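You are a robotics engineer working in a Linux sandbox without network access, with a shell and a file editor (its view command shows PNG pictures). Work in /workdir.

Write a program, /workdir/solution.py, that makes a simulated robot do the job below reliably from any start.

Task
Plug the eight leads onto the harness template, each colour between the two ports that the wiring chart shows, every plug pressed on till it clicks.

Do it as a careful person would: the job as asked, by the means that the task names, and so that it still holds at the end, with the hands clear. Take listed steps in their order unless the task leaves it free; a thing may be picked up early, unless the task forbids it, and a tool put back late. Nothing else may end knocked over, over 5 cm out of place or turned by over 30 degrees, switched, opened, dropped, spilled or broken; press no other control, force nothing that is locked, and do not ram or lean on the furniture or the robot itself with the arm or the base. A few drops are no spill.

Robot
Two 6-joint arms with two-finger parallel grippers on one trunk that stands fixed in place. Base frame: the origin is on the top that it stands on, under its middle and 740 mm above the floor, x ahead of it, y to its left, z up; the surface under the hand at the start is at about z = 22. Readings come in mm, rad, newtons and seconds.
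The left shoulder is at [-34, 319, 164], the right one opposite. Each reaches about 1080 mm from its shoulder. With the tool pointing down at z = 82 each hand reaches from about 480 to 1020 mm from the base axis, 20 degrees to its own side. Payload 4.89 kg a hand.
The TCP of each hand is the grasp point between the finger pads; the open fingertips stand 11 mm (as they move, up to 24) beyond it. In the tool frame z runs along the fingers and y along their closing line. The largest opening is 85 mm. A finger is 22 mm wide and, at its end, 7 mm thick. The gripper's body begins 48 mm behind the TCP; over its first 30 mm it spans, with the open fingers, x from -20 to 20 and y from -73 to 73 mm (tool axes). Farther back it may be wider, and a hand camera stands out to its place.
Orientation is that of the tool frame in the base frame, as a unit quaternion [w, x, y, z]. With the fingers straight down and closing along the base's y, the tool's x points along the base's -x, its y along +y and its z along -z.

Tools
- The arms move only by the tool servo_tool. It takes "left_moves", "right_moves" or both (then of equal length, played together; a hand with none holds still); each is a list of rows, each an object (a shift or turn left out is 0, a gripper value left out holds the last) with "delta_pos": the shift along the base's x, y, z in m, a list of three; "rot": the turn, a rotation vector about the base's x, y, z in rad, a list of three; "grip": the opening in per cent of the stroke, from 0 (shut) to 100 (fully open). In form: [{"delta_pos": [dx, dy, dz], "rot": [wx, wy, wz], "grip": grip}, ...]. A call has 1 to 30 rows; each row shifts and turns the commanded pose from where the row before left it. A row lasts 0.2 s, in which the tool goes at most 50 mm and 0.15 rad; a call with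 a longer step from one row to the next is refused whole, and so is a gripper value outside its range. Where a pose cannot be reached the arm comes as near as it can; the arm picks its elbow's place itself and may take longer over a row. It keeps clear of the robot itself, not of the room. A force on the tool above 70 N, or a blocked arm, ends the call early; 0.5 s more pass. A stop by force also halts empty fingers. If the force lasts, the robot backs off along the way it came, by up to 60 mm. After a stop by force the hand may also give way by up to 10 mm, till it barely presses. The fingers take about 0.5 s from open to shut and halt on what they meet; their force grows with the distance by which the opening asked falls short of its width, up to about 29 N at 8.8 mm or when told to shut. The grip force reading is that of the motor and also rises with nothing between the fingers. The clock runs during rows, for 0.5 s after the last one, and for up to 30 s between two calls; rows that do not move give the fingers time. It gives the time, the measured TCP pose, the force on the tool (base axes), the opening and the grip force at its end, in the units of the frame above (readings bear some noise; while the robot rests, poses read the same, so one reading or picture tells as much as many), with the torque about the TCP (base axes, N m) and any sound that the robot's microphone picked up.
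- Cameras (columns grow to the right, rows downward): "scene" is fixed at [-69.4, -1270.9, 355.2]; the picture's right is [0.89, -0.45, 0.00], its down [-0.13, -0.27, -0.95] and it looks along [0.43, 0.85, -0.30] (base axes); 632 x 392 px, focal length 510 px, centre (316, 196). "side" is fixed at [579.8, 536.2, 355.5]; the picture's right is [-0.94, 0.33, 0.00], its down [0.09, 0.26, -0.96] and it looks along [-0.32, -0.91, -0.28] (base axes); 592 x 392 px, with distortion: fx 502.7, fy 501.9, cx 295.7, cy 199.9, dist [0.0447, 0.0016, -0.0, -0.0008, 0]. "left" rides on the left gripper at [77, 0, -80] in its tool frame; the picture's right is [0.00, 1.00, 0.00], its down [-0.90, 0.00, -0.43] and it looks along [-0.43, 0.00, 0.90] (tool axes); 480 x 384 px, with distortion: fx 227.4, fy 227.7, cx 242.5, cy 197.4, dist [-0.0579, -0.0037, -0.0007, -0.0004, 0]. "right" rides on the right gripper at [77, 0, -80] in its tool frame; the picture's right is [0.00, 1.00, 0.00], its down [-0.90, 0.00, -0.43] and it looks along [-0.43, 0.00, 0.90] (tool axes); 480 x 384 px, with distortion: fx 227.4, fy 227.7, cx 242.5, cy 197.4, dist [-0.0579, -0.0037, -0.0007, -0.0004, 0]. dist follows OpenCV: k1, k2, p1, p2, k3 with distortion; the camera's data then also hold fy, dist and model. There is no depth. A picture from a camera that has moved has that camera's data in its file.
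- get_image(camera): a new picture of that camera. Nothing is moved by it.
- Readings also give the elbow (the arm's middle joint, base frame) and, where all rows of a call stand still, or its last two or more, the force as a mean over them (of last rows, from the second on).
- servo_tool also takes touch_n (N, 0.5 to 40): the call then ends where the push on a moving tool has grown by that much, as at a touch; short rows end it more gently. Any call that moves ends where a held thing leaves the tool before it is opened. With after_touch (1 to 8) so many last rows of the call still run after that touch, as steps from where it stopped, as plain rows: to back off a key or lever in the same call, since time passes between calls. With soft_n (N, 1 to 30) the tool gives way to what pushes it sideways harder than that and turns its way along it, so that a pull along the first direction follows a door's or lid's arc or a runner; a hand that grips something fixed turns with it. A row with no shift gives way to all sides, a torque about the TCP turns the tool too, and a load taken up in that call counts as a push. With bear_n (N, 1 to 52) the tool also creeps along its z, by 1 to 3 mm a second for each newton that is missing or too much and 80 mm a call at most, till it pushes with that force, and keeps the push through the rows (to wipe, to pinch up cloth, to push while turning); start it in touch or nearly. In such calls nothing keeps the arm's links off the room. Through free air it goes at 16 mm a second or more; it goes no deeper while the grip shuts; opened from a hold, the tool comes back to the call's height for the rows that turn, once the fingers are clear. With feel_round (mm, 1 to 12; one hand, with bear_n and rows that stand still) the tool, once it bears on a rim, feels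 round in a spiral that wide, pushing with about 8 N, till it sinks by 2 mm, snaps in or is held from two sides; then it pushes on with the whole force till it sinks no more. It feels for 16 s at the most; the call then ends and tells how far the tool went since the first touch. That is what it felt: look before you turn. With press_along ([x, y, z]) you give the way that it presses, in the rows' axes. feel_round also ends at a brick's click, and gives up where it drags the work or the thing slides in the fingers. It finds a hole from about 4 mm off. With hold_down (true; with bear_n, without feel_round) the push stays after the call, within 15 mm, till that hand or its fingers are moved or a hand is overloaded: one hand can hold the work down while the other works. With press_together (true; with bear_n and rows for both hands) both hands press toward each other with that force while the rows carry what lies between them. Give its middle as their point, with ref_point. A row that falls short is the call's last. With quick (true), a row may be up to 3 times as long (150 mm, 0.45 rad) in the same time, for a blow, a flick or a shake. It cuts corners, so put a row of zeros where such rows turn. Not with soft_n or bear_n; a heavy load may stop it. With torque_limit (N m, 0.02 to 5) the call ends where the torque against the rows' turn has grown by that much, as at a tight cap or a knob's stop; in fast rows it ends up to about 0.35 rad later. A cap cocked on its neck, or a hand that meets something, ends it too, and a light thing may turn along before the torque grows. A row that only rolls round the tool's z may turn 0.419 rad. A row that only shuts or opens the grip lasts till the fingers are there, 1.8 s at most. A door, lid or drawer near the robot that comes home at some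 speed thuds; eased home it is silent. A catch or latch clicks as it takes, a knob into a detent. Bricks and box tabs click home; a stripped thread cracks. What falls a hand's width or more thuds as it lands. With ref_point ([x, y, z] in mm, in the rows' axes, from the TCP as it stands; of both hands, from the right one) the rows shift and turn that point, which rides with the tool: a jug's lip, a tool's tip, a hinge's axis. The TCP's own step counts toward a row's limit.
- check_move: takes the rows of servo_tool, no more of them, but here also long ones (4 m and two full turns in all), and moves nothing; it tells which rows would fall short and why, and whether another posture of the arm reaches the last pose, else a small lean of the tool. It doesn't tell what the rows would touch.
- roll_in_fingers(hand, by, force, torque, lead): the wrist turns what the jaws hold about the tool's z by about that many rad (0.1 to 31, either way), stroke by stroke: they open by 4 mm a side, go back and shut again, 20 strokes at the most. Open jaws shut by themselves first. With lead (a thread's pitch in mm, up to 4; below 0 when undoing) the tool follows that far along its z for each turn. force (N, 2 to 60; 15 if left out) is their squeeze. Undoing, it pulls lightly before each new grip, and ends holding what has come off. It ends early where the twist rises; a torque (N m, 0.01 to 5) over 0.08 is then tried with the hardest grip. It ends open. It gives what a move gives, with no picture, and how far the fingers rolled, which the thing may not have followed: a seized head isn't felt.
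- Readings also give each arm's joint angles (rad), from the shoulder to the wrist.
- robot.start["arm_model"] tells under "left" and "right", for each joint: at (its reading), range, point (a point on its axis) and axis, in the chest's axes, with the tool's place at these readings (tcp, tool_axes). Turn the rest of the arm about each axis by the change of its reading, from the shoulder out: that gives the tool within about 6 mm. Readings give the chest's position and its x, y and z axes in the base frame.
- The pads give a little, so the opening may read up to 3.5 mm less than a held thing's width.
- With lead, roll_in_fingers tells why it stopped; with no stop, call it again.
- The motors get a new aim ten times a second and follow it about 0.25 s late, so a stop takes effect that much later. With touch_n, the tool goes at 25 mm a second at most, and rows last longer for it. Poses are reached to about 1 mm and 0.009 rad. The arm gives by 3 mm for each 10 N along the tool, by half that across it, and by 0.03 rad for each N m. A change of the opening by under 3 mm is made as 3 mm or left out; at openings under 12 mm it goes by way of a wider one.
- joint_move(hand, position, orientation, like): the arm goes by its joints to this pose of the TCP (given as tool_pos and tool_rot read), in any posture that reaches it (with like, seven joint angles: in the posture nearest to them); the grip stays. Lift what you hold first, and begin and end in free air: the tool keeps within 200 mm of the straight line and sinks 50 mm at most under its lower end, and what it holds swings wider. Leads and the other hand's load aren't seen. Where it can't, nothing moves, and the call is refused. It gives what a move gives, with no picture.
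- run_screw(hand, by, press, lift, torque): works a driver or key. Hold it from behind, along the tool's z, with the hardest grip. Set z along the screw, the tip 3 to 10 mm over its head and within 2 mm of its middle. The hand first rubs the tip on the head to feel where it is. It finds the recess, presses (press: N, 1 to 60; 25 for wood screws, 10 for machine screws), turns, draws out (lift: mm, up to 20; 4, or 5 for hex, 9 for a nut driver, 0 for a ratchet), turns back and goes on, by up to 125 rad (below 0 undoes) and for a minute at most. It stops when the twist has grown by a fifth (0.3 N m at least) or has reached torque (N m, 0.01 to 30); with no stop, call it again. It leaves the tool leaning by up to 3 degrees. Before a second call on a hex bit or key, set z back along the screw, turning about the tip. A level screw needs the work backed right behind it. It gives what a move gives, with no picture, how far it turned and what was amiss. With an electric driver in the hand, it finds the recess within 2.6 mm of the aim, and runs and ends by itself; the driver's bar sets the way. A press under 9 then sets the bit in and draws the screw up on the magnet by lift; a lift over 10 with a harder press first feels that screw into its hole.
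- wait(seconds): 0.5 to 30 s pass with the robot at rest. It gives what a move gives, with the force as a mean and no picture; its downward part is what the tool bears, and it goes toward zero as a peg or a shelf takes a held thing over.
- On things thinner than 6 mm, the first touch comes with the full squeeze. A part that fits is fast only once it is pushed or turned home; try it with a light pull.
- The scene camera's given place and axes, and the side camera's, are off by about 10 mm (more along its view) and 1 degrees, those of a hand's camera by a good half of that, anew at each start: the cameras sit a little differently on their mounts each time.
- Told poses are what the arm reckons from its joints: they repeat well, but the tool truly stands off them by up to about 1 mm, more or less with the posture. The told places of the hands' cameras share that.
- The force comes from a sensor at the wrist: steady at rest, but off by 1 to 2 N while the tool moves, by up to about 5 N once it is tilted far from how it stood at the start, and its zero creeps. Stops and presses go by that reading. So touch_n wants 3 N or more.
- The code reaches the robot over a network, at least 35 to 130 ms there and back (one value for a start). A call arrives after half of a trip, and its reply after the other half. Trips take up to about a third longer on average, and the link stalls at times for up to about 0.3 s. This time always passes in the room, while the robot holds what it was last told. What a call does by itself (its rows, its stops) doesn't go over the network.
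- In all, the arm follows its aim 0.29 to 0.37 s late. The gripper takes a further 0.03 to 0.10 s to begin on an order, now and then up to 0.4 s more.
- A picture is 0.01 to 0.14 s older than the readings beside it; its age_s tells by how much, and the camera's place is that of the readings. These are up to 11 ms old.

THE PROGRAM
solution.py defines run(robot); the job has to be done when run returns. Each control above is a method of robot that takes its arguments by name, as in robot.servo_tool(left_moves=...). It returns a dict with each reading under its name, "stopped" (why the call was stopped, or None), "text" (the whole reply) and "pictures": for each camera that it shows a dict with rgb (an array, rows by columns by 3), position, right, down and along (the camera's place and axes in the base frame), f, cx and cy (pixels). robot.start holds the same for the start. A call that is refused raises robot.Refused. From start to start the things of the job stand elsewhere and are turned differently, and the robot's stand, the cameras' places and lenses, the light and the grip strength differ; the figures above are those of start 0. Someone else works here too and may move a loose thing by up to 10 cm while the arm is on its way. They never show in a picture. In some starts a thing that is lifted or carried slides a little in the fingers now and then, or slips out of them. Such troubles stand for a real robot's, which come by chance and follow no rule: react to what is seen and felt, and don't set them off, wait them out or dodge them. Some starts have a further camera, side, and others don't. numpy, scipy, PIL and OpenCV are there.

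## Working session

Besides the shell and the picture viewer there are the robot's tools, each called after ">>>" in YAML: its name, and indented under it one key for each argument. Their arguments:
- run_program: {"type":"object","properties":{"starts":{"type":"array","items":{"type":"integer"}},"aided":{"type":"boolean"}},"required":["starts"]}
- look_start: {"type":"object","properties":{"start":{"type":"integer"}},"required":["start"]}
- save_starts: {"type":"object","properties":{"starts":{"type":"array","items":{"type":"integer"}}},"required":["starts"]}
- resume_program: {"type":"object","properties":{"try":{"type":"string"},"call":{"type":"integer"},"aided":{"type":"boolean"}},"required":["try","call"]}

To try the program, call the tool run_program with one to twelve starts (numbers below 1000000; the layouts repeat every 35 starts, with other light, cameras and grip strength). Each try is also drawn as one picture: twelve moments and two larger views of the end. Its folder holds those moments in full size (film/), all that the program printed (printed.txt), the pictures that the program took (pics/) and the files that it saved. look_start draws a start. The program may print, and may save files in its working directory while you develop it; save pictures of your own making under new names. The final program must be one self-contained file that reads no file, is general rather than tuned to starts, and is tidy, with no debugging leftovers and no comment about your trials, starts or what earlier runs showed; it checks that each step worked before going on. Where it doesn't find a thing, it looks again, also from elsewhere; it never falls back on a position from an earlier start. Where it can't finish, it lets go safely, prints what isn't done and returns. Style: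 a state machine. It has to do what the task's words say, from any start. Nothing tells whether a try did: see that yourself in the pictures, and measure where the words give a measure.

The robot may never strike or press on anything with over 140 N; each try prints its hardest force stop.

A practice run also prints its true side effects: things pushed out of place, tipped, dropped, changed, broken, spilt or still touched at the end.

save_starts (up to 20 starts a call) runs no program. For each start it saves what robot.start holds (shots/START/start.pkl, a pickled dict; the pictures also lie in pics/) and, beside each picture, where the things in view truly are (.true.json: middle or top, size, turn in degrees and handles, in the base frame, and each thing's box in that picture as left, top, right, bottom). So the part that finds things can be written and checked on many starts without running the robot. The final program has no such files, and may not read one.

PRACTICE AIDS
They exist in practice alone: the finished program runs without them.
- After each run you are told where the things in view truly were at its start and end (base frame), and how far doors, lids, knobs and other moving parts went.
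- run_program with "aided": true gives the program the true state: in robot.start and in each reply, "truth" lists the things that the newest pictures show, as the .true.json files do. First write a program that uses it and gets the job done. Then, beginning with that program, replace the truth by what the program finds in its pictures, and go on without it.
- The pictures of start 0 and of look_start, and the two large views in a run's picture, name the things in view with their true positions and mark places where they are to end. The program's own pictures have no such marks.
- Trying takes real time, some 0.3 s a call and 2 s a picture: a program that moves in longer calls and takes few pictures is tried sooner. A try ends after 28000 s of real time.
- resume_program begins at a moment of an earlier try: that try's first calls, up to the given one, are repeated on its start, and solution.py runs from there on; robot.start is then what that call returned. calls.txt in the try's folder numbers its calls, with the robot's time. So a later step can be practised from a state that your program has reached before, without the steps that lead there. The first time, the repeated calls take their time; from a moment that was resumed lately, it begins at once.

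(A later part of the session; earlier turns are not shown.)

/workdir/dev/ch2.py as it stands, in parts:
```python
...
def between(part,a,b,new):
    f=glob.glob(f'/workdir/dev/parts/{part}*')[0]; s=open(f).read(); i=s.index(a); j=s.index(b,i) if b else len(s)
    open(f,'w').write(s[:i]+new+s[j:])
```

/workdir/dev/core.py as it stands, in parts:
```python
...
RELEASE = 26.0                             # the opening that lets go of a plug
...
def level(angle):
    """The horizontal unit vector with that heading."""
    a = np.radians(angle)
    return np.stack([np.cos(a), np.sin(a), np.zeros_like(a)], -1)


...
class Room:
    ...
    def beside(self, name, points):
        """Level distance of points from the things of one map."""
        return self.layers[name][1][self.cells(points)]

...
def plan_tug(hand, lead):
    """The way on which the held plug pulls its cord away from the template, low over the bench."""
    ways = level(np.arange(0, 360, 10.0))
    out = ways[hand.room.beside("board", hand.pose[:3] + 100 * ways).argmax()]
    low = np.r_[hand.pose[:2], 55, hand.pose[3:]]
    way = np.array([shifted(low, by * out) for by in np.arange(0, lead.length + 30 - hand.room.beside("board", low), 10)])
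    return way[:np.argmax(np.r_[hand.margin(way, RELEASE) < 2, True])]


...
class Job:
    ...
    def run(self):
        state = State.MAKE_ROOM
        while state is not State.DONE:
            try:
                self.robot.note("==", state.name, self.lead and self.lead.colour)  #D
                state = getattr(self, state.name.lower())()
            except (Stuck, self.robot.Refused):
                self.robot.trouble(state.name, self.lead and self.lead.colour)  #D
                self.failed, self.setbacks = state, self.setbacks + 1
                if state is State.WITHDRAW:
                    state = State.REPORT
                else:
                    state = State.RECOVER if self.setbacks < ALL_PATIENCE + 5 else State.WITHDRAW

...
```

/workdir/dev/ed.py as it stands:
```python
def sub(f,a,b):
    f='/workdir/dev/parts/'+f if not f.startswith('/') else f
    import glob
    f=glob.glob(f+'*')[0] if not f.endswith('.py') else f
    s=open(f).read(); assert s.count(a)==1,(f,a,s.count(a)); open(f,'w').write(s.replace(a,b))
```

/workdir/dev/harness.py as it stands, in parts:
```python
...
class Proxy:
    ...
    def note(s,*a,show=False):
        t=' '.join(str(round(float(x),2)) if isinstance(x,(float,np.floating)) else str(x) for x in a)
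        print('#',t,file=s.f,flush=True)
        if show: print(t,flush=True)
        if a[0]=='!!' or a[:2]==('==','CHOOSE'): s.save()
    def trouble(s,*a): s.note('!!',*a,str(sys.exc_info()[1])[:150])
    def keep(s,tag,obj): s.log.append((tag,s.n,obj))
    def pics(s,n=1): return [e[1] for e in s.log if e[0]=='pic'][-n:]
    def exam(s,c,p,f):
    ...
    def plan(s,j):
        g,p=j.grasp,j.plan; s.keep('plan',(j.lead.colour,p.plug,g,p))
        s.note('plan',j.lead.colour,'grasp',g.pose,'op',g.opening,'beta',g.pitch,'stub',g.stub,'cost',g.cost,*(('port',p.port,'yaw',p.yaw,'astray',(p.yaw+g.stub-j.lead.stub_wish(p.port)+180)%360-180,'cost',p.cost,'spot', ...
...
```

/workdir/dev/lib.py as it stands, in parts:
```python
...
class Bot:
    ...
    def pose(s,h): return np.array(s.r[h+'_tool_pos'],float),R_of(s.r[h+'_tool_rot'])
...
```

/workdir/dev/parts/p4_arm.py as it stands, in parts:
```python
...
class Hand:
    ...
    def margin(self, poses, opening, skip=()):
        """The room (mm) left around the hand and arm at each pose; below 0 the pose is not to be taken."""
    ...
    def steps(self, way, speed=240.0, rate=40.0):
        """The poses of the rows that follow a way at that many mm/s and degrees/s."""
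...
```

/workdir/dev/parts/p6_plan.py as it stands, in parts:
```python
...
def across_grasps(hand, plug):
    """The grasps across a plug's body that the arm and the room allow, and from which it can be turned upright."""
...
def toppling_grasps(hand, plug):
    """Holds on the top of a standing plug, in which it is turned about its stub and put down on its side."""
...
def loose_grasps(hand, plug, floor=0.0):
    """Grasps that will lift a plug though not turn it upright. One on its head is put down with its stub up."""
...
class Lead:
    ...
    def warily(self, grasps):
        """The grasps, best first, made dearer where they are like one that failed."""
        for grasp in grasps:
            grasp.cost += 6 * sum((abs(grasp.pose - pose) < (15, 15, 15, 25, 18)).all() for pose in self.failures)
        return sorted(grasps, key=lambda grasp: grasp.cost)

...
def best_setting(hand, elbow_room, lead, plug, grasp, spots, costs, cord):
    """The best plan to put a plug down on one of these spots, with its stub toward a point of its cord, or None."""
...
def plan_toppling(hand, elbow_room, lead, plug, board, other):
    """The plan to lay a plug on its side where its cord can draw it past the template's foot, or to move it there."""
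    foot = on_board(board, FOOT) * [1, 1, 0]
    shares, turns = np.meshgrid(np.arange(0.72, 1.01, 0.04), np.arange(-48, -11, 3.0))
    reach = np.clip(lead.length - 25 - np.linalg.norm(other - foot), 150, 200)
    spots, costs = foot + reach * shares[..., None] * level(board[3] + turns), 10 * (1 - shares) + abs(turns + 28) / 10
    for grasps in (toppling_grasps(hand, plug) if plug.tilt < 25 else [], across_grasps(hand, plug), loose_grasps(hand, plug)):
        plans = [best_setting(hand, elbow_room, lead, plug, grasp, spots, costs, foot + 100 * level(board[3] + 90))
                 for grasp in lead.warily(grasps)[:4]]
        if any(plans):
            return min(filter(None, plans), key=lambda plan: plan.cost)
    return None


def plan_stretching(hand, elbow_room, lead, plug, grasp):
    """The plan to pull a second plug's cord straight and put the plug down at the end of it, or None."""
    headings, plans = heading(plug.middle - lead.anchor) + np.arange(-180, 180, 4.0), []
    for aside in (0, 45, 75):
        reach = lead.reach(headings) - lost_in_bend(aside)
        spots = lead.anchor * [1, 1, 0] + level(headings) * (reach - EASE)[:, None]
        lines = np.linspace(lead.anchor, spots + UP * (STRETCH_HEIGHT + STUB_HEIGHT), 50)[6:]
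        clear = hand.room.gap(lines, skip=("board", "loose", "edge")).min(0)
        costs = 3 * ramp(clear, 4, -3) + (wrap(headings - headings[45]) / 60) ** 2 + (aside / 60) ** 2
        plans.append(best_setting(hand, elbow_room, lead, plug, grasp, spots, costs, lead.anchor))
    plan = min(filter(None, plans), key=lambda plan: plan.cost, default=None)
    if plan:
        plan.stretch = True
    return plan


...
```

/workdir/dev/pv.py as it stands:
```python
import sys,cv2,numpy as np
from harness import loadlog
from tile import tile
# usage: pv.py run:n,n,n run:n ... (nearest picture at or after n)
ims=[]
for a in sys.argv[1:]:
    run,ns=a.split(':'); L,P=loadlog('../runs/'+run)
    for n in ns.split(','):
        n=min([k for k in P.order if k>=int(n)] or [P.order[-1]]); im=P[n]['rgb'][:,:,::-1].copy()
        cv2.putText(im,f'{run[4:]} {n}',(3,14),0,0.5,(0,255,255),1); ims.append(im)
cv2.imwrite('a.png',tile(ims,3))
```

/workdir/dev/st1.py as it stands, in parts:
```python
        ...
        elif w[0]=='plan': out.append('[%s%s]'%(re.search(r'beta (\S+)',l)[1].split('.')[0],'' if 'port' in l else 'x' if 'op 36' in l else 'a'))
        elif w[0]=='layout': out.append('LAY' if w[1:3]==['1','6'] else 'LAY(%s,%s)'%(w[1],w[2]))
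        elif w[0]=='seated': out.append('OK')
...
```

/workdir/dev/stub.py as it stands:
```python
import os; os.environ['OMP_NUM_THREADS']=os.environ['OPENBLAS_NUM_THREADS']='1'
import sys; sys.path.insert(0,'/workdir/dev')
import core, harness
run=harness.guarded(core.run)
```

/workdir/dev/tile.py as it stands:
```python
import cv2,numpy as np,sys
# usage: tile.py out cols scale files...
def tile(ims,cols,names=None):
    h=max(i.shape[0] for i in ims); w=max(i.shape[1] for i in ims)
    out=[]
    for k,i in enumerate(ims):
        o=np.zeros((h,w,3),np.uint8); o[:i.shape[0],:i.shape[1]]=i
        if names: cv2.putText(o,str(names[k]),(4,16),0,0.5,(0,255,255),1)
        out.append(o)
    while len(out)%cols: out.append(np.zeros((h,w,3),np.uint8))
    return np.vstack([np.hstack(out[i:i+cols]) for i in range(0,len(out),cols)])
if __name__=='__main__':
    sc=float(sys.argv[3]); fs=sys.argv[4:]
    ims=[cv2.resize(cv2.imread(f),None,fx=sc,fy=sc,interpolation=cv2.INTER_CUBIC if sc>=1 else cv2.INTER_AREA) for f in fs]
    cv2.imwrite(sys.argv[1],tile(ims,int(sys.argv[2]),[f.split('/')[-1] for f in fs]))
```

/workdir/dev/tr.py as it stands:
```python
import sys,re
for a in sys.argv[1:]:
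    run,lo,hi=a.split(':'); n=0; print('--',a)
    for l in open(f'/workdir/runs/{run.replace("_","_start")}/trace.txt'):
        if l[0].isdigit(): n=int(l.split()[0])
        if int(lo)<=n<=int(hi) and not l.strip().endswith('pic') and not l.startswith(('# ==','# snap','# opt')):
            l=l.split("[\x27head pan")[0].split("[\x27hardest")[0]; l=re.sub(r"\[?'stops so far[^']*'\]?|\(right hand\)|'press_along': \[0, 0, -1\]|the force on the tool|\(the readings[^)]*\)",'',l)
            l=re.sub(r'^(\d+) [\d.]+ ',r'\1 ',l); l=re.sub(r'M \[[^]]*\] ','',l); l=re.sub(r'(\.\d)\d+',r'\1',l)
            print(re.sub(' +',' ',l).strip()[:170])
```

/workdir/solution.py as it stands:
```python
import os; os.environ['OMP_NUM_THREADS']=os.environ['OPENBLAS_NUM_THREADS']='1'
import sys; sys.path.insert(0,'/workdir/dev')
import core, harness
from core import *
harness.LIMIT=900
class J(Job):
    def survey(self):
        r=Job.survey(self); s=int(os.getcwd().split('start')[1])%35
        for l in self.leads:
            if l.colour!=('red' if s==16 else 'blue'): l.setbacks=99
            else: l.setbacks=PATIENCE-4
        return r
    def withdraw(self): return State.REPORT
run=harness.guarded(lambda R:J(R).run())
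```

```bash
cd /workdir/dev; sed -i "s/else 'LAY(%s,%s)'%(w\[1\],w\[2\]))/else 'LAY(%s)'%','.join(w[1:]))/" st1.py; sed -i "s/out.append('LAY' if w\[1:3\]==\['1','6'\]/out.append('LAY' if w[1:]==['8']/" st1.py; python st1.py 033; python tr.py 033_86:36:280 | head -150
```

```text
== 033_start111 329
   blue@37 S [60a] L8 S [35] !LAY_:one@93 T146 L-17 H L-17 L-15 T146 - !SEAR:at@154 T147 L-18 L66 L-16 [20x] T145 L-16 H L-16 L-12 L53 - !SEAR:at@265 T146 L-18 H L-17 L-13 T149 - !SEAR:at@326
== 033_start112 91
   blue@37 S [60a] !PICK:down@49 S [60a] !PICK:down@62 S [60a] !PICK:down@75 S [60a] !PICK:down@88
== 033_start114 155
== 033_start76 179
== 033_start77 105
== 033_start79 169
   blue@37 S [60a] S [60a] L8 S [35] LAY(8,drawn) OK L2 [51a] S [-0] OK
== 033_start86 280
   red@37 L-11 S [15x] y0.0 S [-0] LAY !LAY_:caught@88 y0.17 S [-0] LAY OK y0.22 H [55x] L84 [50a] !PICK:empty@181 L14 [59a] L10 [59a] L10 [0x] L17 [0x]
-- 033_86:36:280
36 5 [573.9, -719.1, 173.0] F [0.1, 0.1, 0.0] op 85.2 0.0
38 13 [314.6, -273.4, 112.3] F [0.4, -0.2, 0.4] op 85.2 0.1
# whole 0.6
40 2 [321.2, -291.7, 88.4] F [0.0, 0.4, 0.5] op 85.2 0.0
42 4 [280.5, -228.1, 64.3] F [0.4, -0.2, 0.3] op 85.2 0.0
44 15 [194.9, -175.1, 114.1] F [-0.6, 0.4, 0.0] op 85.2 0.1
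# exam red [ 216.5 -227.8 11. ] [ 216.2 -227.8 8.9] t92 top29 stub119/-11 m0.8 [(339, 92), (505, 92), (531, 90)]
46 5 [327.5, -108.5, 98.3] F [-0.5, 0.3, 0.4] op 85.2 0.0
48 4 [424.6, -147.1, 84.7] F [-0.4, 0.3, -0.1] op 85.2 0.1
50 5 [470.7, -118.8, 71.2] F [-0.2, -0.5, 0.4] op 85.2 0.1
# exam red [ 373.8 -187. 11. ] [ 373.1 -187.7 11.7] t0 top95 stub157/-0 m0.8 [(284, 0), (440, 90), (516, 91)]
# plan red grasp [ 373.1 -186.7 15.1 92. 15.3] op 36.0 beta 15.0 stub 65.0 cost 7.4 aside [ 399.3 -133.3 15.4 153.4 15. ] 59.7
52 8 [373.3, -180.0, 73.1] F [-0.4, -0.3, 0.2] op 36.0 0.0
53 7 {'touch_n': 6} [372.4, -180.5, 38.7] F [-0.4, 0.2, 0.6] op 36.0 0.0
54 1 [372.1, -180.1, 40.6] F [-2.1, 0.7, 4.7] op 16.3 33.6
56 1 {'touch_n': 7} [372.0, -171.6, 40.8] F [-0.3, -0.3, 1.0] op 16.1 33.6
57 2 {'touch_n': 7} [372.5, -171.5, 81.3] F [-0.3, 0.0, -0.4] op 16.1 33.4
# setting [ 399.3 -133.3 15.4 153.4 15. ] False lean 0.0 from (array([ 373.1, -187.7, 11.7]), array([ 319.5, -197.5, 0. ]))
58 4 {'touch_n': 7} [382.8, -149.7, 69.8] F [-0.7, 0.0, 0.4] op 16.1 33.9
59 4 {'touch_n': 7} [393.1, -130.4, 59.1] F [-1.5, 0.2, 0.2] op 16.1 34.0
60 9 {'touch_n': 3} [393.6, -130.1, 40.7] F [-1.5, 0.2, 1.2] op 16.1 33.4 stopped in row 9 : TOUCH
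# set at 1.8
62 1 [393.6, -130.1, 40.7] F [-1.3, 0.3, 0.6] op 25.6 0.0
63 3 [393.4, -130.2, 72.8] F [-1.2, 0.0, 0.1] op 25.6 0.1
64 7 [283.3, -116.9, 112.2] F [-0.2, 0.1, 0.3] op 85.2 0.0
66 18 [327.2, -302.6, 125.3] F [-0.4, 0.0, 0.1] op 85.2 0.0
67 19 [358.8, -482.0, 137.8] F [-0.8, 0.9, 0.5] op 85.2 0.0
69 7 [265.0, -526.8, 144.4] F [0.3, 0.4, 0.0] op 85.2 0.0
71 7 [292.9, -357.3, 145.3] F [-0.2, 0.1, 0.3] op 85.2 0.0
73 4 [398.9, -356.9, 144.8] F [-1.0, 0.4, 0.5] op 85.2 0.0
# stray red 0.0 None
75 4 [402.3, -256.0, 81.8] F [-0.5, 0.2, 0.3] op 85.2 0.0
77 3 [440.8, -188.4, 96.3] F [-0.1, -0.4, 0.1] op 85.2 0.0
79 4 [319.8, -137.6, 64.4] F [0.3, 0.0, 0.0] op 85.2 0.1
# exam red [ 404.4 -132.8 11. ] [ 404.1 -133.9 11.7] t1 top17 stub-161/1 m0.9 [(77, 1), (278, 89), (283, 90)]
# plan red grasp [ 404. -133.9 4.7 19.5 0.6] op 30.0 beta -0.0 stub -180.0 cost 0.1 port preamp 9v yaw 90.2 astray -12.0 cost 2.8 spot [ 298.7 -690.3 0. ]
81 21 [404.2, -133.4, 64.1] F [-0.4, 0.3, 0.1] op 30.0 0.0
82 8 {'touch_n': 6} [404.6, -134.2, 29.4] F [-0.2, 0.3, 0.7] op 30.0 0.0
83 1 [404.5, -134.2, 29.4] F [-0.1, 0.3, 0.6] op 16.1 33.9
85 2 {'touch_n': 7} [399.3, -138.1, 69.2] F [0.1, 0.0, 0.3] op 16.1 33.6
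# layout 8
86 6 {'touch_n': 7} [396.3, -139.6, 109.7] F [-3.4, -0.8, -2.3] op 16.1 33.6 stopped in row 2 : TOUCH
88 17 {'touch_n': 9} [396.2, -89.0, 77.6] F [-4.1, -2.2, -1.6] op 16.1 33.5 stopped in row 9 : TOUCH
# !! LAY_OUT red the cord is caught
# setting [ 350.1 -106.9 5. 99.3 -0. ] False lean 0.0 from (array([ 404.1, -133.9, 11.7]), array([ 360. , -167.5, 0. ]))
90 4 {'touch_n': 7} [379.4, -94.8, 68.8] F [0.8, 0.6, 0.2] op 16.1 33.7
91 4 {'touch_n': 7} [361.3, -101.6, 57.8] F [0.2, 0.5, 0.1] op 16.1 33.9
92 2 {'touch_n': 7} [351.9, -106.0, 51.7] F [0.1, 0.4, -0.2] op 16.1 33.9
93 9 {'touch_n': 3} [352.4, -105.9, 30.3] F [0.0, 0.4, -0.1] op 16.1 33.7
# set at -1.5
95 1 [352.3, -105.9, 30.2] F [-0.0, 0.3, -0.0] op 25.9 0.0
96 3 [352.1, -105.9, 63.0] F [0.0, 0.3, -0.2] op 25.9 0.1
97 3 [343.7, -36.9, 115.1] F [-0.3, 0.1, 0.2] op 85.2 0.1
99 18 [357.4, -269.6, 127.7] F [0.0, 0.7, 0.2] op 85.2 0.0
100 18 [359.0, -482.9, 139.6] F [-0.4, 1.3, 0.5] op 85.2 0.1
102 7 [264.9, -525.7, 145.2] F [0.0, 0.3, -0.1] op 85.2 0.0
104 7 [292.8, -357.5, 145.0] F [0.1, 0.1, 0.0] op 85.2 0.0
106 4 [398.5, -356.9, 144.8] F [-0.6, 0.2, 0.3] op 85.2 0.1
# stray red 0.1 [ 305.7 -189. 34.6]
108 5 [371.9, -225.4, 81.7] F [0.0, 0.3, 0.2] op 85.2 0.0
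110 4 [399.8, -161.8, 64.7] F [-0.2, 0.0, 0.0] op 85.2 0.0
112 4 [285.3, -132.2, 64.8] F [0.4, 0.3, 0.3] op 85.2 0.0
# exam red [ 355.2 -106.2 11. ] [ 355. -106.4 11.6] t0 top75 stub-82/0 m0.9 [(95, 0), (277, 91), (342, 89)]
# plan red grasp [ 355. -106.4 4.6 -82.4 -0.4] op 30.0 beta -0.0 stub -0.0 cost 0.1 port preamp 9v yaw -89.8 astray -12.0 cost 202.8 spot [ 298.7 -690.3 0. ]
114 6 [354.6, -106.0, 63.8] F [-0.2, 0.2, 0.1] op 30.0 0.1
115 7 {'touch_n': 6} [355.4, -106.0, 29.0] F [-0.3, 0.9, 0.2] op 30.0 0.1
116 1 [355.4, -106.0, 29.0] F [-0.2, 0.4, 0.7] op 16.1 34.1
118 2 {'touch_n': 7} [355.6, -112.1, 68.4] F [0.3, 0.4, -0.4] op 16.1 33.8
# layout 8
119 6 {'touch_n': 7} [355.0, -115.4, 135.5] F [-2.2, -1.2, -2.3] op 16.1 33.6 stopped in row 3 : TOUCH
121 16 {'touch_n': 9} [355.8, 15.2, 80.6] F [0.0, 0.1, -0.6] op 16.1 34.3
122 6 {'touch_n': 7} [356.1, -5.6, 274.4] F [0.5, 0.1, -0.6] op 16.1 34.1
123 14 [328.2, -357.5, 273.9] F [0.1, 0.6, -0.2] op 16.1 33.5
124 17 [302.2, -684.0, 274.3] F [0.1, 0.4, 0.1] op 16.1 34.3
125 12 [300.8, -683.6, 195.6] F [0.3, 0.4, 0.1] op 16.1 33.9
126 6 {'touch_n': 7} [353.0, -539.5, 118.1] F [-0.2, 0.0, 0.7] op 16.1 33.5
127 6 [353.0, -540.4, 92.1] F [0.3, 0.6, 0.4] op 16.1 33.8
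129 5 {'touch_n': 5} [352.8, -540.2, 67.7] F [-0.1, 0.3, 0.5] op 16.1 33.5
130 3 {'bear_n': 32.0, 'feel_round': 4, } [351.6, -542.4, 56.4] F [-1.6, 0.8, 10.3] op 16.1 33.9 stopped in row 3 : it sank and bears again, or is held from two sides ['t
# felt [ 1.9 -1.4 0.5] 0
131 3 {'bear_n': 32.0, 'feel_round': 4, } [352.3, -542.0, 56.3] F [-1.7, 1.1, 9.5] op 16.1 33.9 stopped in row 3 : it sank and bears again, or is held from two sides ['th
# felt [ 2.1 -1.7 0.4] 0
132 1 [352.2, -542.0, 56.3] F [-0.0, 0.4, 0.4] op 25.6 0.2
133 3 [351.0, -541.4, 88.0] F [0.1, 0.3, 0.0] op 25.9 0.1
134 3 [352.8, -540.3, 85.8] F [0.0, -0.1, -0.0] op 0.0 27.3
135 8 {'touch_n': 5} [353.1, -540.4, 75.0] F [0.0, 0.5, 0.9] op 0.0 27.8 stopped in row 7 : TOUCH
# top 4.0
136 2 [353.1, -540.3, 74.9] F [-1.2, 1.4, 6.2] op 0.0 27.5
137 2 [353.3, -539.9, 74.7] F [-1.0, 5.0, 12.9] op 0.0 27.6
138 2 [353.2, -540.2, 74.6] F [-1.6, 5.7, 15.6] op 0.0 24.8
139 2 [353.5, -539.6, 73.9] F [-1.9, 7.3, 20.0] op 0.0 23.7
140 2 [353.2, -538.2, 71.0] F [-3.5, 11.0, 20.3] op 0.0 23.9 ['heard: snap']
# pressed [-3.5 11. 20.3] [ 353.1 -538.1 46.7] 1
141 5 [352.1, -540.0, 106.0] F [-0.3, 0.4, -0.2] op 0.0 27.7
# seated red preamp 9v
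142 8 [299.6, -758.8, 111.8] F [-0.7, 0.3, 0.4] op 85.2 0.1
144 12 [358.7, -481.9, 138.6] F [-0.5, 0.0, -0.2] op 85.2 0.0
146 7 [265.6, -526.6, 145.3] F [0.3, 0.6, 0.0] op 85.2 0.0
148 7 [292.1, -357.3, 144.5] F [-0.3, -0.4, 0.0] op 85.2 0.1
150 4 [398.4, -357.2, 145.0] F [-0.4, 0.5, 0.1] op 85.2 0.0
# stray red 0.2 [ 353.2 -553.4 34.6]
152 10 [352.1, -686.5, 96.2] F [-0.2, 0.3, 0.2] op 85.2 0.0
154 4 [227.0, -729.9, 64.4] F [-0.2, 0.6, 0.1] op 85.2 0.1
156 5 [368.4, -762.9, 81.4] F [0.0, 0.3, -0.1] op 85.2 0.0
# exam red [ 288. -670. 11.] [ 297.3 -679.8 9.8] t170 top104 stub135/8 m0.7 [(297, 170), (876, 90), (883, 90)]
# plan red grasp [ 297.3 -679.8 8.3 4. -35. ] op 36.0 beta 55.0 stub -9.6 cost 2.2 aside [ 268.8 -625.6 11. -4.3 55. ] 74.0
158 15 [282.7, -681.1, 63.9] F [-1.2, 0.9, 0.0] op 36.4 0.0
159 8 {'touch_n': 6} [284.1, -679.8, 27.9] F [-2.3, 0.8, 0.3] op 36.4 0.2
160 1 [283.5, -680.5, 27.7] F [-2.2, 0.8, 0.3] op 16.3 33.7
162 2 {'touch_n': 7} [282.4, -674.7, 68.3] F [-1.4, 0.4, -0.6] op 16.3 33.4
# setting [ 268.8 -625.6 11. -4.3 55. ] False lean 0.0 from (array([ 297.3, -679.8, 9.8]), array([ 282., -628., 0.]))
163 5 {'touch_n': 7} [285.6, -656.8, 89.3] F [-0.4, 0.4, 0.0] op 16.3 34.0
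164 5 {'touch_n': 7} [288.6, -639.4, 86.4] F [0.7, -0.6, 0.0] op 16.3 34.1
165 6 {'touch_n': 7} [289.0, -626.7, 44.4] F [0.9, -0.5, 0.5] op 16.3 33.8
166 9 {'touch_n': 3} [288.9, -626.9, 23.3] F [0.8, -0.5, 1.1] op 16.3 33.9
# set at -1.5
168 1 [288.9, -626.9, 23.3] F [0.9, -0.6, 0.8] op 25.9 0.2
169 3 [288.8, -627.0, 55.7] F [1.2, -0.7, -0.5] op 25.9 0.0
170 8 [338.2, -638.3, 112.4] F [-0.5, 0.3, -0.2] op 85.2 0.0
172 4 [390.4, -647.7, 70.3] F [0.6, -0.1, 0.3] op 85.2 0.1
174 7 [347.6, -619.1, 82.7] F [-0.3, 0.2, 0.1] op 85.2 0.1
176 4 [279.9, -715.7, 82.6] F [-0.6, 0.6, 0.0] op 85.2 0.1
# exam red [ 272.4 -626.4 11. ] [ 272.8 -626.1 8.7] t91 top-178 stub99/84 m0.8 [(242, 91), (287, 91), (337, 90)]
# plan red grasp [ 258.4 -626.7 3.2 2.1 -6. ] op 30.0 beta 50.6 stub 6.5 cost 2.3 aside [ 303.8 -717.6 22.9 68.4 50.7] 52.7
178 8 [256.2, -627.3, 62.3] F [-0.1, 0.2, -0.0] op 30.0 0.1
179 8 {'touch_n': 6} [256.5, -626.1, 27.4] F [-0.2, 0.3, 0.5] op 30.0 0.1
180 1 [256.6, -626.1, 27.7] F [-0.0, 0.8, 0.9] op 1.2 34.1
# !! PICK red the fingers are empty
183 1 [256.7, -626.1, 26.6] F [-0.0, 0.3, 0.4] op 26.4 0.1
184 10 [256.2, -625.6, 123.3] F [0.2, 0.2, -0.4] op 26.4 0.1
185 3 [334.9, -623.2, 111.5] F [-0.3, -0.1, 0.6] op 85.2 0.0
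187 4 [405.3, -650.2, 71.2] F [0.5, 0.0, 0.0] op 85.2 0.1
189 6 [314.8, -622.3, 82.2] F [-0.1, 0.3, 0.4] op 85.2 0.1
191 3 [332.7, -697.7, 82.0] F [-0.5, 0.9, -0.3] op 85.2 0.0
# exam red [ 287.2 -633.9 11. ] [ 288. -634. 8.6] t92 top-144 stub126/14 m0.9 [(136, 92), (279, 116), (295, 91)]
# plan red grasp [ 276.4 -642.3 3.2 35.7 -6. ] op 30.0 beta 59.5 stub 77.3 cost 1.4 aside [ 299. -703.2 24.7 -17. 59.6] 52.2
193 8 [274.6, -644.0, 63.0] F [0.0, 0.2, 0.2] op 30.4 0.0
194 8 {'touch_n': 6} [274.4, -643.0, 27.4] F [0.5, 0.2, 1.8] op 30.4 0.1
195 1 [274.3, -643.0, 27.4] F [-0.0, 0.1, 1.1] op 22.1 34.2
196 1 [274.3, -643.0, 27.4] F [-0.1, 0.0, 0.7] op 30.4 0.0
197 1 [272.5, -644.5, 27.2] F [-0.1, 0.1, 0.2] op 30.4 0.0
198 1 [272.7, -644.4, 27.2] F [-0.1, 0.1, 0.3] op 16.3 33.7
200 2 {'touch_n': 7} [271.8, -638.6, 67.1] F [-0.2, 0.4, -0.6] op 16.3 33.8
# setting [ 299. -703.2 24.7 -17. 59.6] True lean 26 from (array([ 288. , -634. , 8.6]), array([ 265.5, -583. , 0. ]))
201 5 {'touch_n': 7} [291.8, -650.7, 117.1] F [0.4, -0.4, -0.1] op 16.3 33.7
202 6 {'touch_n': 7} [315.6, -672.1, 87.0] F [1.3, -0.7, 0.2] op 16.1 34.2
203 4 {'touch_n': 7} [325.3, -686.0, 78.0] F [0.9, -1.1, 0.0] op 16.1 33.8
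204 3 [325.3, -685.9, 78.0] F [0.7, -1.1, 0.0] op 16.1 33.8
205 22 {'touch_n': 3} [316.0, -718.6, 79.0] F [1.2, -0.4, -0.4] op 16.1 34.0
```

```bash
cd /workdir/dev; python tr.py 033_111:60:110 | head -70; python pv.py 033_start111:81,85,90,95 033_start77:90,100
```

```text
-- 033_111:60:110
60 9 [259.3, -692.8, 142.3] F [0.1, -0.8, 0.1] op 85.2 0.0
62 3 [291.4, -716.4, 88.4] F [0.0, -0.2, 0.2] op 85.2 0.1
64 5 [424.0, -790.1, 57.2] F [-0.6, -0.5, 0.1] op 85.2 0.1
66 4 [412.4, -733.5, 82.4] F [0.1, 0.8, -0.6] op 85.2 0.0
# exam blue [ 394.6 -688.9 11. ] [ 395.3 -690.1 8.6] t91 top-147 stub123/8 m0.8 [(198, 91), (359, 91), (362, 91)]
68 5 [252.5, -659.8, 80.8] F [0.2, 0.0, -0.4] op 85.2 0.1
70 7 [242.1, -569.7, 95.7] F [-0.5, 0.1, -0.1] op 85.2 0.1
72 9 [116.2, -641.1, 95.9] F [0.4, 0.3, 0.0] op 85.2 0.0
# exam blue [ 175. -569.2 11. ] [ 176.6 -569.8 11.9] t0 top-16 stub29/-0 m0.9 [(142, 0), (391, 90), (414, 89)]
# plan blue grasp [ 168.6 -571. 10.9 8.9 35.2] op 30.0 beta 35.0 stub 20.0 cost 2.2 port switch b yaw -14.4 astray 0.0 cost 3.5 spot [405.8 -65.1 0. ]
74 13 [181.9, -568.5, 65.8] F [0.4, 0.7, -0.9] op 30.0 0.0
75 8 {'touch_n': 6} [182.6, -568.8, 29.8] F [0.2, 0.8, -0.6] op 30.0 0.0
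76 1 [183.0, -568.9, 30.3] F [0.3, 0.8, -0.2] op 16.0 34.8
78 2 {'touch_n': 7} [188.0, -566.1, 71.0] F [0.4, 0.9, -1.6] op 16.0 35.0
79 19 {'touch_n': 8} [229.2, -393.0, 111.4] F [-0.5, -1.2, -0.5] op 15.6 35.1
80 25 {'touch_n': 8} [203.1, -297.5, 106.4] F [0.5, -4.4, -2.1] op 15.6 34.9 stopped in row 11 : TOUCH
82 14 [228.3, -499.6, 113.6] F [-0.2, -0.9, 0.0] op 15.6 34.5
83 22 {'touch_n': 8} [66.8, -675.9, 107.4] F [0.4, 0.5, -1.0] op 15.6 34.7
84 9 {'touch_n': 8} [53.3, -693.0, 102.9] F [4.6, 3.5, -2.9] op 15.6 34.3 stopped in row 4 : TOUCH
86 6 [93.6, -644.8, 114.1] F [0.3, 0.1, -0.9] op 15.6 34.9
87 18 {'touch_n': 11} [229.8, -497.3, 112.6] F [0.0, -0.7, -0.4] op 15.6 33.7
88 17 {'touch_n': 11} [214.8, -319.5, 109.3] F [0.3, -1.3, 0.0] op 15.6 34.7
89 18 {'touch_n': 11} [199.4, -288.0, 106.4] F [-0.1, -0.8, -0.3] op 16.0 34.9 stopped in row 4 : TOUCH
91 15 [229.1, -500.9, 111.8] F [0.3, -1.1, 0.0] op 16.0 34.8
92 22 {'touch_n': 11} [66.8, -676.5, 107.9] F [0.7, 0.8, -1.4] op 16.0 34.6
93 9 {'touch_n': 11} [39.2, -709.5, 102.6] F [0.8, 0.9, -1.0] op 0.0 26.0 stopped in row 5 : the held thing left the tool
# !! LAY_OUT blue stopped in row 5 : the held thing left the tool; the commanded pose is now the measured one
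95 1 [39.2, -709.4, 102.4] F [0.4, 1.0, -0.8] op 26.0 0.0
96 3 [39.2, -709.4, 120.0] F [0.1, 0.8, -1.4] op 26.0 0.1
97 14 [214.8, -728.8, 182.9] F [-0.3, -0.6, 0.1] op 85.2 0.1
99 4 [223.0, -699.7, 65.5] F [-0.1, -1.0, 0.2] op 85.2 0.1
101 4 [318.5, -633.0, 70.9] F [-0.3, -1.4, 0.0] op 85.2 0.0
103 2 [299.9, -609.4, 69.7] F [0.4, -1.2, 0.1] op 85.2 0.1
# exam blue [ 278.4 -573.5 11. ] [ 278.4 -570.2 10.7] t146 top-107 stub-1/-11 m0.5 [(565, 146), (589, 89), (620, 1)]
105 3 [256.3, -677.9, 67.1] F [-0.2, -1.0, 0.4] op 85.2 0.1
107 5 [79.9, -697.4, 95.5] F [0.3, 0.0, 0.0] op 85.2 0.1
109 4 [114.7, -763.2, 81.5] F [-0.1, -0.4, 0.0] op 85.2 0.0
# exam blue [ 127.2 -654.7 11. ] [ 127.2 -654.6 9. ] t91 top4 stub95/-17 m0.8 [(207, 91), (357, 91), (456, 91)]
```

View /workdir/dev/a.png

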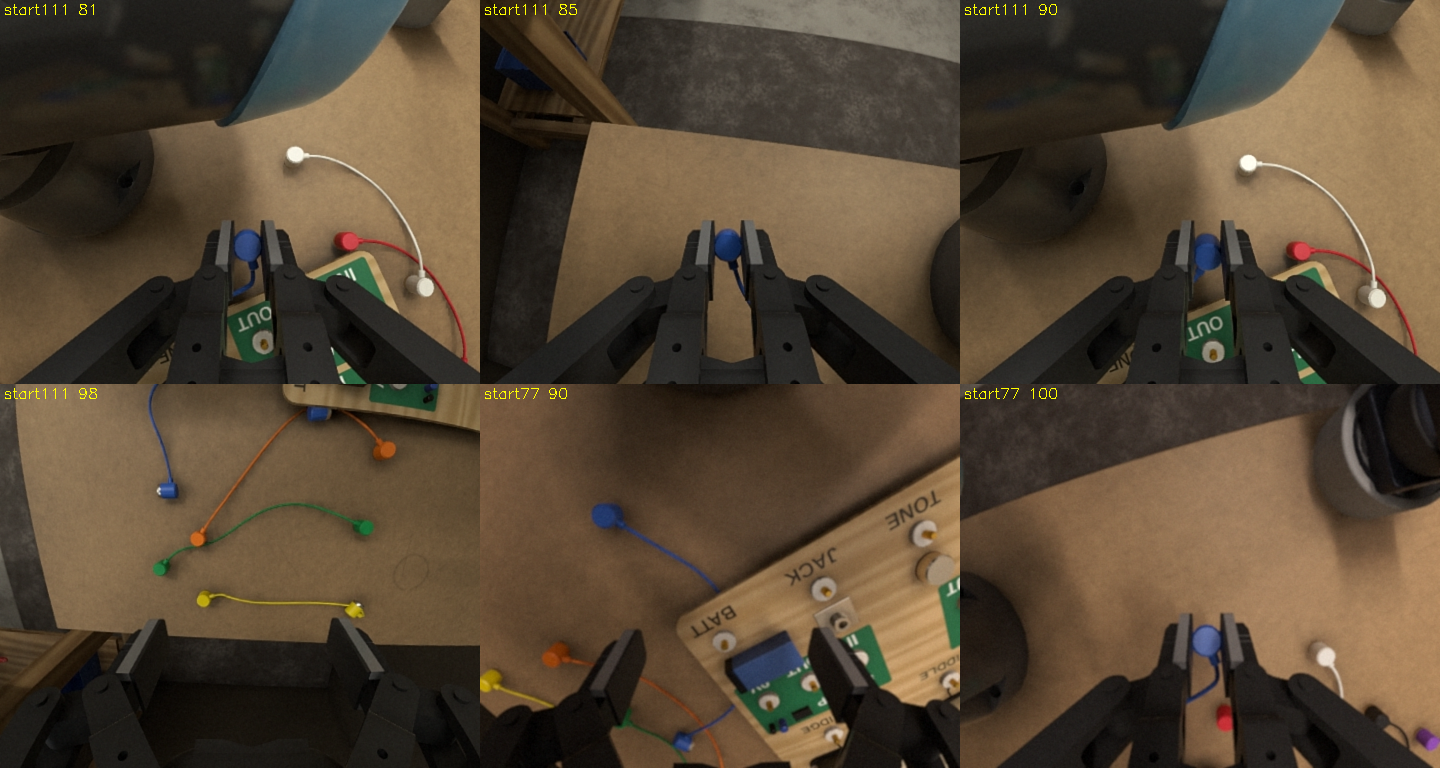

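```bash
cd /workdir/dev; python tr.py 033_77:94:110 033_112:44:53 033_76:76:95 033_79:92:108 033_114:74:90 | cut -c1-150; grep -h "^# cal\|board" ../runs/033_start77/printed.txt | head
```

```text
-- 033_77:94:110
94 8 {'touch_n': 6} [157.3, -561.5, 30.9] F [-0.3, 1.2, 0.1] op 29.9 0.0
95 1 [157.5, -561.6, 31.0] F [-0.2, 1.5, 2.1] op 16.1 31.5
97 2 {'touch_n': 7} [162.5, -559.0, 70.5] F [-0.1, 1.0, -0.9] op 16.1 31.5
98 24 {'touch_n': 8} [227.9, -352.9, 112.4] F [-0.8, 0.3, -1.1] op 16.1 31.6
99 21 {'touch_n': 8} [88.6, -173.0, 100.8] F [0.2, -0.5, -0.8] op 16.1 32.2
101 14 [183.2, -326.1, 184.4] F [0.3, 1.5, 0.0] op 16.1 31.9
102 15 [204.7, -515.4, 237.5] F [-0.5, 1.9, -0.3] op 16.1 32.3
103 16 {'touch_n': 8} [107.0, -631.9, 127.1] F [-0.2, 2.0, -0.3] op 16.1 31.9
104 15 {'touch_n': 8} [90.8, -650.4, 111.2] F [2.5, 6.8, -1.9] op 16.1 31.8 stopped in row 4 : TOUCH
Traceback (most recent call last):
File "/workdir/dev/harness.py", line 45, in run
try: fn(R)
~~^^^
File "solution.py", line 14, in <lambda>
run=harness.guarded(lambda R:J(R).run())
~~~~~~~~^^
File "/workdir/dev/core.py", line 1715, in run
state = getattr(self, state.name.lower())()
File "/workdir/dev/core.py", line 2086, in lay_out
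self.lift_lead(high)
~~~~~~~~~~~~~~^^^^^^
File "/workdir/dev/core.py", line 2067, in lift_lead
self.thread()
~~~~~~~~~~~^^
File "/workdir/dev/core.py", line 2058, in thread
hand.move(*plan_threading(hand, self.grasp, board, out[:1]), speed=80, rest=1)
~~~~~~~~~~~~~~^^^^^^^^^^^^^^^^^^^^^^^^^^^^^^^^^^
File "/workdir/dev/core.py", line 1572, in plan_threading
way.append(next((pose for pose in poses[clear][costs[clear].argsort()]
~~~~^^^^^^^^^^^^^^^^^^^^^^^^^^^^^^^^^^^^^^^^^^^^^^^^^^^^^^^
if hand.margin(hand.steps([way[-1], pose], 100)[1:], RELEASE).min() > 1), None))
^^^^^^^^^^^^^^^^^^^^^^^^^^^^^^^^^^^^^^^^^^^^^^^^^^^^^^^^^^^^^^^^^^^^^^^^^^^^^^^
File "/workdir/dev/core.py", line 1573, in <genexpr>
if hand.margin(hand.steps([way[-1], pose], 100)[1:], RELEASE).min() > 1), None))
~~~~~~~~~~~~~~~~~~~~~~~~~~~~~~~~~~~~~~~~~~~~~~~~~~~~~~~~~~~~~~^^
return umr_minimum(a, axis, None, out, keepdims, initial, where)
ValueError: zero-size array to reduction operation minimum which has no identity

# real 236 cpu 12 sim 182.2
-- 033_112:44:53
44 5 [485.6, -679.2, 57.2] F [0.0, 0.3, 0.1] op 85.3 0.2
46 4 [467.2, -626.3, 82.4] F [0.0, -0.2, -0.5] op 85.3 0.1
# exam blue [ 438.5 -583.7 11. ] [ 437.8 -583.6 12.3] t1 top-21 stub140/1 m0.9 [(136, 1), (318, 90), (395, 91)]
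# plan blue grasp [ 437.6 -584.4 15.7 74.8 -15. ] op 24.0 beta 60 stub 82.3 cost 5.2 aside [ 402.7 -653.2 11.6 -19.6 60. ] 12.0
48 25 [436.0, -590.0, 73.1] F [0.3, -0.4, 0.5] op 24.1 0.0
49 7 {'touch_n': 6} [435.6, -590.7, 42.1] F [0.3, -1.3, 1.7] op 24.1 0.1 stopped in row 7 : TOUCH
# !! PICK blue the fingers met something on their way down
51 1 [435.6, -590.7, 42.1] F [0.1, -0.7, 0.9] op 32.0 0.0
52 8 [435.4, -590.7, 123.7] F [0.6, -0.2, 0.4] op 32.0 0.1
53 5 [295.5, -535.5, 148.9] F [0.6, -0.6, 0.2] op 85.3 0.0
-- 033_76:76:95
76 1 [183.8, -571.9, 30.5] F [-1.3, 1.8, 0.4] op 16.0 36.8
78 2 {'touch_n': 7} [189.2, -568.4, 70.1] F [-1.8, 2.5, -1.1] op 16.0 36.6
79 19 {'touch_n': 8} [229.9, -394.2, 112.1] F [-1.8, 1.6, -0.5] op 16.0 37.3
80 25 {'touch_n': 8} [202.4, -294.3, 106.8] F [-1.8, -1.6, -1.9] op 15.6 36.9 stopped in row 11 : TOUCH
82 15 [228.2, -501.8, 113.8] F [-2.1, 2.4, -0.5] op 15.6 36.9
83 22 {'touch_n': 8} [68.9, -678.5, 109.6] F [-1.4, 2.2, -0.7] op 15.6 37.3
84 9 {'touch_n': 8} [55.4, -696.4, 105.9] F [2.2, 4.7, -2.5] op 15.6 36.4 stopped in row 4 : TOUCH
86 6 [94.3, -646.7, 113.9] F [-1.5, 1.7, -0.4] op 15.6 36.6
87 18 {'touch_n': 11} [231.2, -499.4, 113.9] F [-2.2, 2.3, -0.7] op 15.6 36.8
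88 17 {'touch_n': 11} [215.3, -321.9, 111.1] F [-1.5, 1.6, -0.5] op 15.6 36.7
89 18 {'touch_n': 11} [184.8, -258.8, 105.4] F [-1.7, 0.9, -1.1] op 15.6 36.4 stopped in row 8 : TOUCH
91 17 [230.3, -502.9, 113.5] F [-2.3, 2.5, -0.2] op 15.6 36.6
92 22 {'touch_n': 11} [68.4, -678.2, 108.7] F [-1.4, 2.1, -1.0] op 15.6 36.7
93 9 {'touch_n': 11} [33.9, -719.9, 101.1] F [3.5, 5.8, -1.9] op 15.6 36.9 stopped in row 7 : TOUCH
95 8 [95.3, -647.0, 114.4] F [-2.1, 1.9, -0.3] op 15.6 36.6
-- 033_79:92:108
92 5 [197.3, -658.5, 81.6] F [-0.1, -0.2, -0.2] op 85.1 0.1
# exam blue [ 174.7 -557.2 11. ] [ 176. -557.3 12.1] t1 top11 stub26/-1 m0.8 [(169, 1), (375, 89), (408, 92)]
# plan blue grasp [ 167.3 -558.3 11. 6.4 35.5] op 30.0 beta 35.0 stub 20.0 cost 2.1 port switch b yaw -14.2 astray 0.0 cost 4.5 spot [ 366.8 -111.2 0.
94 7 [181.5, -557.2, 65.9] F [-1.5, -0.0, 0.1] op 30.4 0.0
95 8 {'touch_n': 6} [181.3, -556.0, 30.9] F [-1.6, -0.1, 0.6] op 30.4 0.0
96 1 [181.4, -555.9, 31.1] F [-1.4, -0.2, 0.9] op 16.1 36.8
98 2 {'touch_n': 7} [186.6, -553.7, 70.7] F [-1.2, -0.2, 0.0] op 16.1 36.8
99 20 {'touch_n': 8} [229.4, -371.8, 113.0] F [-2.6, -0.9, -0.5] op 16.1 36.9
100 23 {'touch_n': 8} [89.3, -171.8, 100.7] F [-0.8, -0.9, -0.2] op 16.1 36.7
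102 14 [185.5, -325.4, 184.7] F [-1.3, -0.3, -0.1] op 16.1 36.7
103 15 [206.3, -514.1, 238.2] F [-1.4, -0.2, 0.0] op 16.1 37.0
104 16 {'touch_n': 8} [108.9, -630.6, 126.5] F [-1.0, 1.2, 0.0] op 16.1 36.4
105 15 {'touch_n': 8} [6.5, -752.3, 96.6] F [-1.2, 0.2, 0.5] op 16.1 36.7
# layout 8 drawn
107 8 {'touch_n': 7} [114.2, -669.2, 406.6] F [-1.5, -0.4, -0.4] op 15.6 36.7
108 29 [368.5, -114.3, 406.6] F [0.3, 0.1, 0.8] op 15.6 37.5
-- 033_114:74:90
74 5 [170.3, -636.1, 57.3] F [1.0, 0.7, 0.4] op 84.6 0.1
# exam blue [ 174.8 -557.2 11. ] [ 176. -557.4 11.9] t0 top74 stub28/-0 m0.9 [(142, 0), (378, 91), (378, 91)]
# plan blue grasp [ 168. -558.6 10.9 8.4 35.1] op 30.0 beta 35.0 stub 20.0 cost 2.2 port switch b yaw -14.2 astray 0.0 cost 4.5 spot [ 367.1 -110.8 0.
76 9 [182.2, -556.8, 65.7] F [-1.2, 0.2, 0.6] op 30.0 0.0
77 8 {'touch_n': 6} [181.2, -556.4, 30.5] F [-1.0, 0.1, 0.9] op 30.0 0.1
78 1 [181.2, -556.3, 30.6] F [-0.9, 0.5, 1.1] op 16.0 33.0
80 2 {'touch_n': 7} [186.6, -554.1, 70.9] F [-1.2, 0.2, 0.3] op 16.0 32.9
81 19 {'touch_n': 8} [229.3, -393.3, 112.3] F [-0.8, 0.3, -0.1] op 16.0 32.5
82 25 {'touch_n': 8} [129.5, -204.1, 101.8] F [0.5, -2.8, -0.9] op 15.6 33.2 stopped in row 22 : TOUCH
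84 23 [226.6, -478.4, 111.2] F [-0.8, -0.2, 0.3] op 15.6 33.0
85 11 {'touch_n': 8} [156.7, -569.7, 112.2] F [-0.6, 0.3, 0.3] op 15.6 32.6
86 16 {'touch_n': 8} [47.9, -702.6, 104.4] F [-0.4, -0.1, 0.2] op 15.6 32.3
87 6 {'touch_n': 8} [6.0, -752.0, 97.2] F [-0.9, -0.4, 0.2] op 15.6 32.9
# layout 8 drawn
89 8 {'touch_n': 7} [113.7, -668.8, 406.6] F [-1.6, -0.2, 0.0] op 15.6 32.6
90 29 [368.7, -112.7, 406.7] F [-0.4, -0.6, -0.1] op 15.6 32.6
```

```bash
cd /workdir/dev; cat ch2.py build.py; python - <<'E'
from ch2 import *
sub('p6',"if hand.margin(hand.steps([way[-1], pose], 100)[1:], RELEASE).min() > 1), None))","if hand.margin(hand.steps([way[-1], pose], 100), RELEASE).min() > 1), None))")
between('p6',"    for grasps in (toppling_grasps(hand, plug) if plug.tilt < 25","def plan_stretching",'''    plans = []
    for penalty, grasps in ((0, toppling_grasps(hand, plug) if plug.tilt < 25 else []),
                            (9, across_grasps(hand, plug)), (14, loose_grasps(hand, plug))):
        for grasp in lead.warily(grasps)[:4]:
            grasp.cost += penalty
            plans.append(best_setting(hand, elbow_room, lead, plug, grasp, spots, costs, foot + 100 * level(board[3] + 90)))
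    return min(filter(None, plans), key=lambda plan: plan.cost, default=None)


''')
E
grep -n "def plan_toppling" -A22 parts/p6_plan.py; grep -n "\[[0-9]:\]" parts/p6_plan.py parts/p7_job.py parts/p4_arm.py
```

```text
from ed import sub
import glob
def between(part,a,b,new):
    f=glob.glob(f'/workdir/dev/parts/{part}*')[0]; s=open(f).read(); i=s.index(a); j=s.index(b,i) if b else len(s)
    open(f,'w').write(s[:i]+new+s[j:])
import glob,sys
def source(): return ''.join(open(f).read() for f in sorted(glob.glob('/workdir/dev/parts/p*.py')))
if __name__=='__main__':
    open('/workdir/dev/core.py','w').write(source())
419:def plan_toppling(hand, elbow_room, lead, plug, board, other):
420-    """The plan to lay a plug on its side where its cord can draw it past the template's foot, or to move it there."""
421-    foot = on_board(board, FOOT) * [1, 1, 0]
422-    shares, turns = np.meshgrid(np.arange(0.72, 1.01, 0.04), np.arange(-48, -11, 3.0))
423-    reach = np.clip(lead.length - 25 - np.linalg.norm(other - foot), 150, 200)
424-    spots, costs = foot + reach * shares[..., None] * level(board[3] + turns), 10 * (1 - shares) + abs(turns + 28) / 10
425-    plans = []
426-    for penalty, grasps in ((0, toppling_grasps(hand, plug) if plug.tilt < 25 else []),
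427-                            (9, across_grasps(hand, plug)), (14, loose_grasps(hand, plug))):
428-        for grasp in lead.warily(grasps)[:4]:
429-            grasp.cost += penalty
430-            plans.append(best_setting(hand, elbow_room, lead, plug, grasp, spots, costs, foot + 100 * level(board[3] + 90)))
431-    return min(filter(None, plans), key=lambda plan: plan.cost, default=None)
432-
433-
434-def plan_stretching(hand, elbow_room, lead, plug, grasp):
435-    """The plan to pull a second plug's cord straight and put the plug down at the end of it, or None."""
436-    headings, plans = heading(plug.middle - lead.anchor) + np.arange(-180, 180, 4.0), []
437-    for aside in (0, 45, 75):
438-        reach = lead.reach(headings) - lost_in_bend(aside)
439-        spots = lead.anchor * [1, 1, 0] + level(headings) * (reach - EASE)[:, None]
440-        lines = np.linspace(lead.anchor, spots + UP * (STRETCH_HEIGHT + STUB_HEIGHT), 50)[6:]
441-        clear = hand.room.gap(lines, skip=("board", "loose", "edge")).min(0)
parts/p6_plan.py:324:        way += [np.r_[hover[:2], max(0.4 * length, hover[2]), hover[3:]], hover]
parts/p6_plan.py:342:        share = np.linspace(0, 1, 7)[1:]
parts/p6_plan.py:355:    low = np.r_[hand.pose[:2], 55, hand.pose[3:]]
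parts/p6_plan.py:364:    if hand.margin(hand.steps([hand.pose, midway, peeled], 100)[2:], RELEASE).min() > 2:
parts/p6_plan.py:382:    return way[1:]
parts/p6_plan.py:440:        lines = np.linspace(lead.anchor, spots + UP * (STRETCH_HEIGHT + STUB_HEIGHT), 50)[6:]
parts/p6_plan.py:464:        way = list(way[1:]) + [goal]
parts/p6_plan.py:465:        poses = hand.steps([hand.pose] + way, 60, 25)[1:]
parts/p6_plan.py:467:            ways.append((lead.slack(grasp, poses[4:]).min(), way))
parts/p7_job.py:221:        for place in sorted(places[:2], key=urgency, reverse=True) + places[2:]:
parts/p7_job.py:331:        if hand.move(raised[np.argmax(np.r_[hand.margin(raised[1:], RELEASE) < 2, True])], speed=8, touch_n=3):
parts/p7_job.py:493:        self.hand.move(np.r_[self.hand.pose[:2], DISC_TOP + HEIGHT + 35, self.hand.pose[3:]], speed=60, rest=1)
parts/p4_arm.py:191:        for a, b in zip(way, way[1:]):
parts/p4_arm.py:192:            angle = np.hypot(*(b - a)[3:])
parts/p4_arm.py:194:            poses += list(np.linspace(a, b, int(max(travel / speed, angle / rate) / 0.2) + 2)[1:])
parts/p4_arm.py:258:            a, b = (np.r_[p[:2], max(p[2], height), p[3:]] for p in (here, goal))
parts/p4_arm.py:264:            a, b = (np.r_[p[:3] + out * unit((p[:3] - self.arm.shoulder) * [1, 1, 0]), p[3:]] for p in (here, goal))
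```

```bash
cd /workdir/dev; python - <<'E'
from ch2 import *
sub('p6',"for by in np.arange(0, lead.length + 30 - hand.room.beside(\"board\", low), 10)])","for by in np.arange(0, max(far, 60), 10)])")
sub('p6',"    low = np.r_[hand.pose[:2], 55, hand.pose[3:]]\n","    low = np.r_[hand.pose[:2], 55, hand.pose[3:]]\n    far = lead.length + 30 - hand.room.beside(\"board\", low)\n")
sub('p7',"except (Stuck, self.robot.Refused):","except (Stuck, self.robot.Refused, ValueError, IndexError):")
s=open('harness.py').read()
s=s.replace("    def trouble(s,*a): s.note('!!',*a,str(sys.exc_info()[1])[:150])","""    def trouble(s,*a):
        if isinstance(sys.exc_info()[1],(ValueError,IndexError)): print('CRASH',traceback.format_exc(),file=s.f,flush=True); print('CRASH',s.n,traceback.format_exc()[-300:])
        s.note('!!',*a,str(sys.exc_info()[1])[:150])""")
open('harness.py','w').write(s)
E
python build.py; time python dry.py 1 2>&1 | tail -3; cp stub.py ../solution.py; ls ../runs | awk -F_start '{a[$1]=a[$1]" "$2%35} END{for(k in a) print k,a[k]}' | sort | tail -18; nproc
```

```text
016  0 1 2 3
017  0 2 3 5 7 11 12 14 16 17 18 19
018  3 7 11 12 16 17
019  11
020  11
021  11
022  11
023  11
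024  11
025  11
026  11
027  1 3 4 6 8 9 10 11 12 13 15 16
028  6
029  6 7 9
030  6 7 9
031  6 7 9
032  6 7 9
033  6 7 9 6 7 9 16
2
real	0m1.202s
user	0m0.669s
sys	0m0.119s
```

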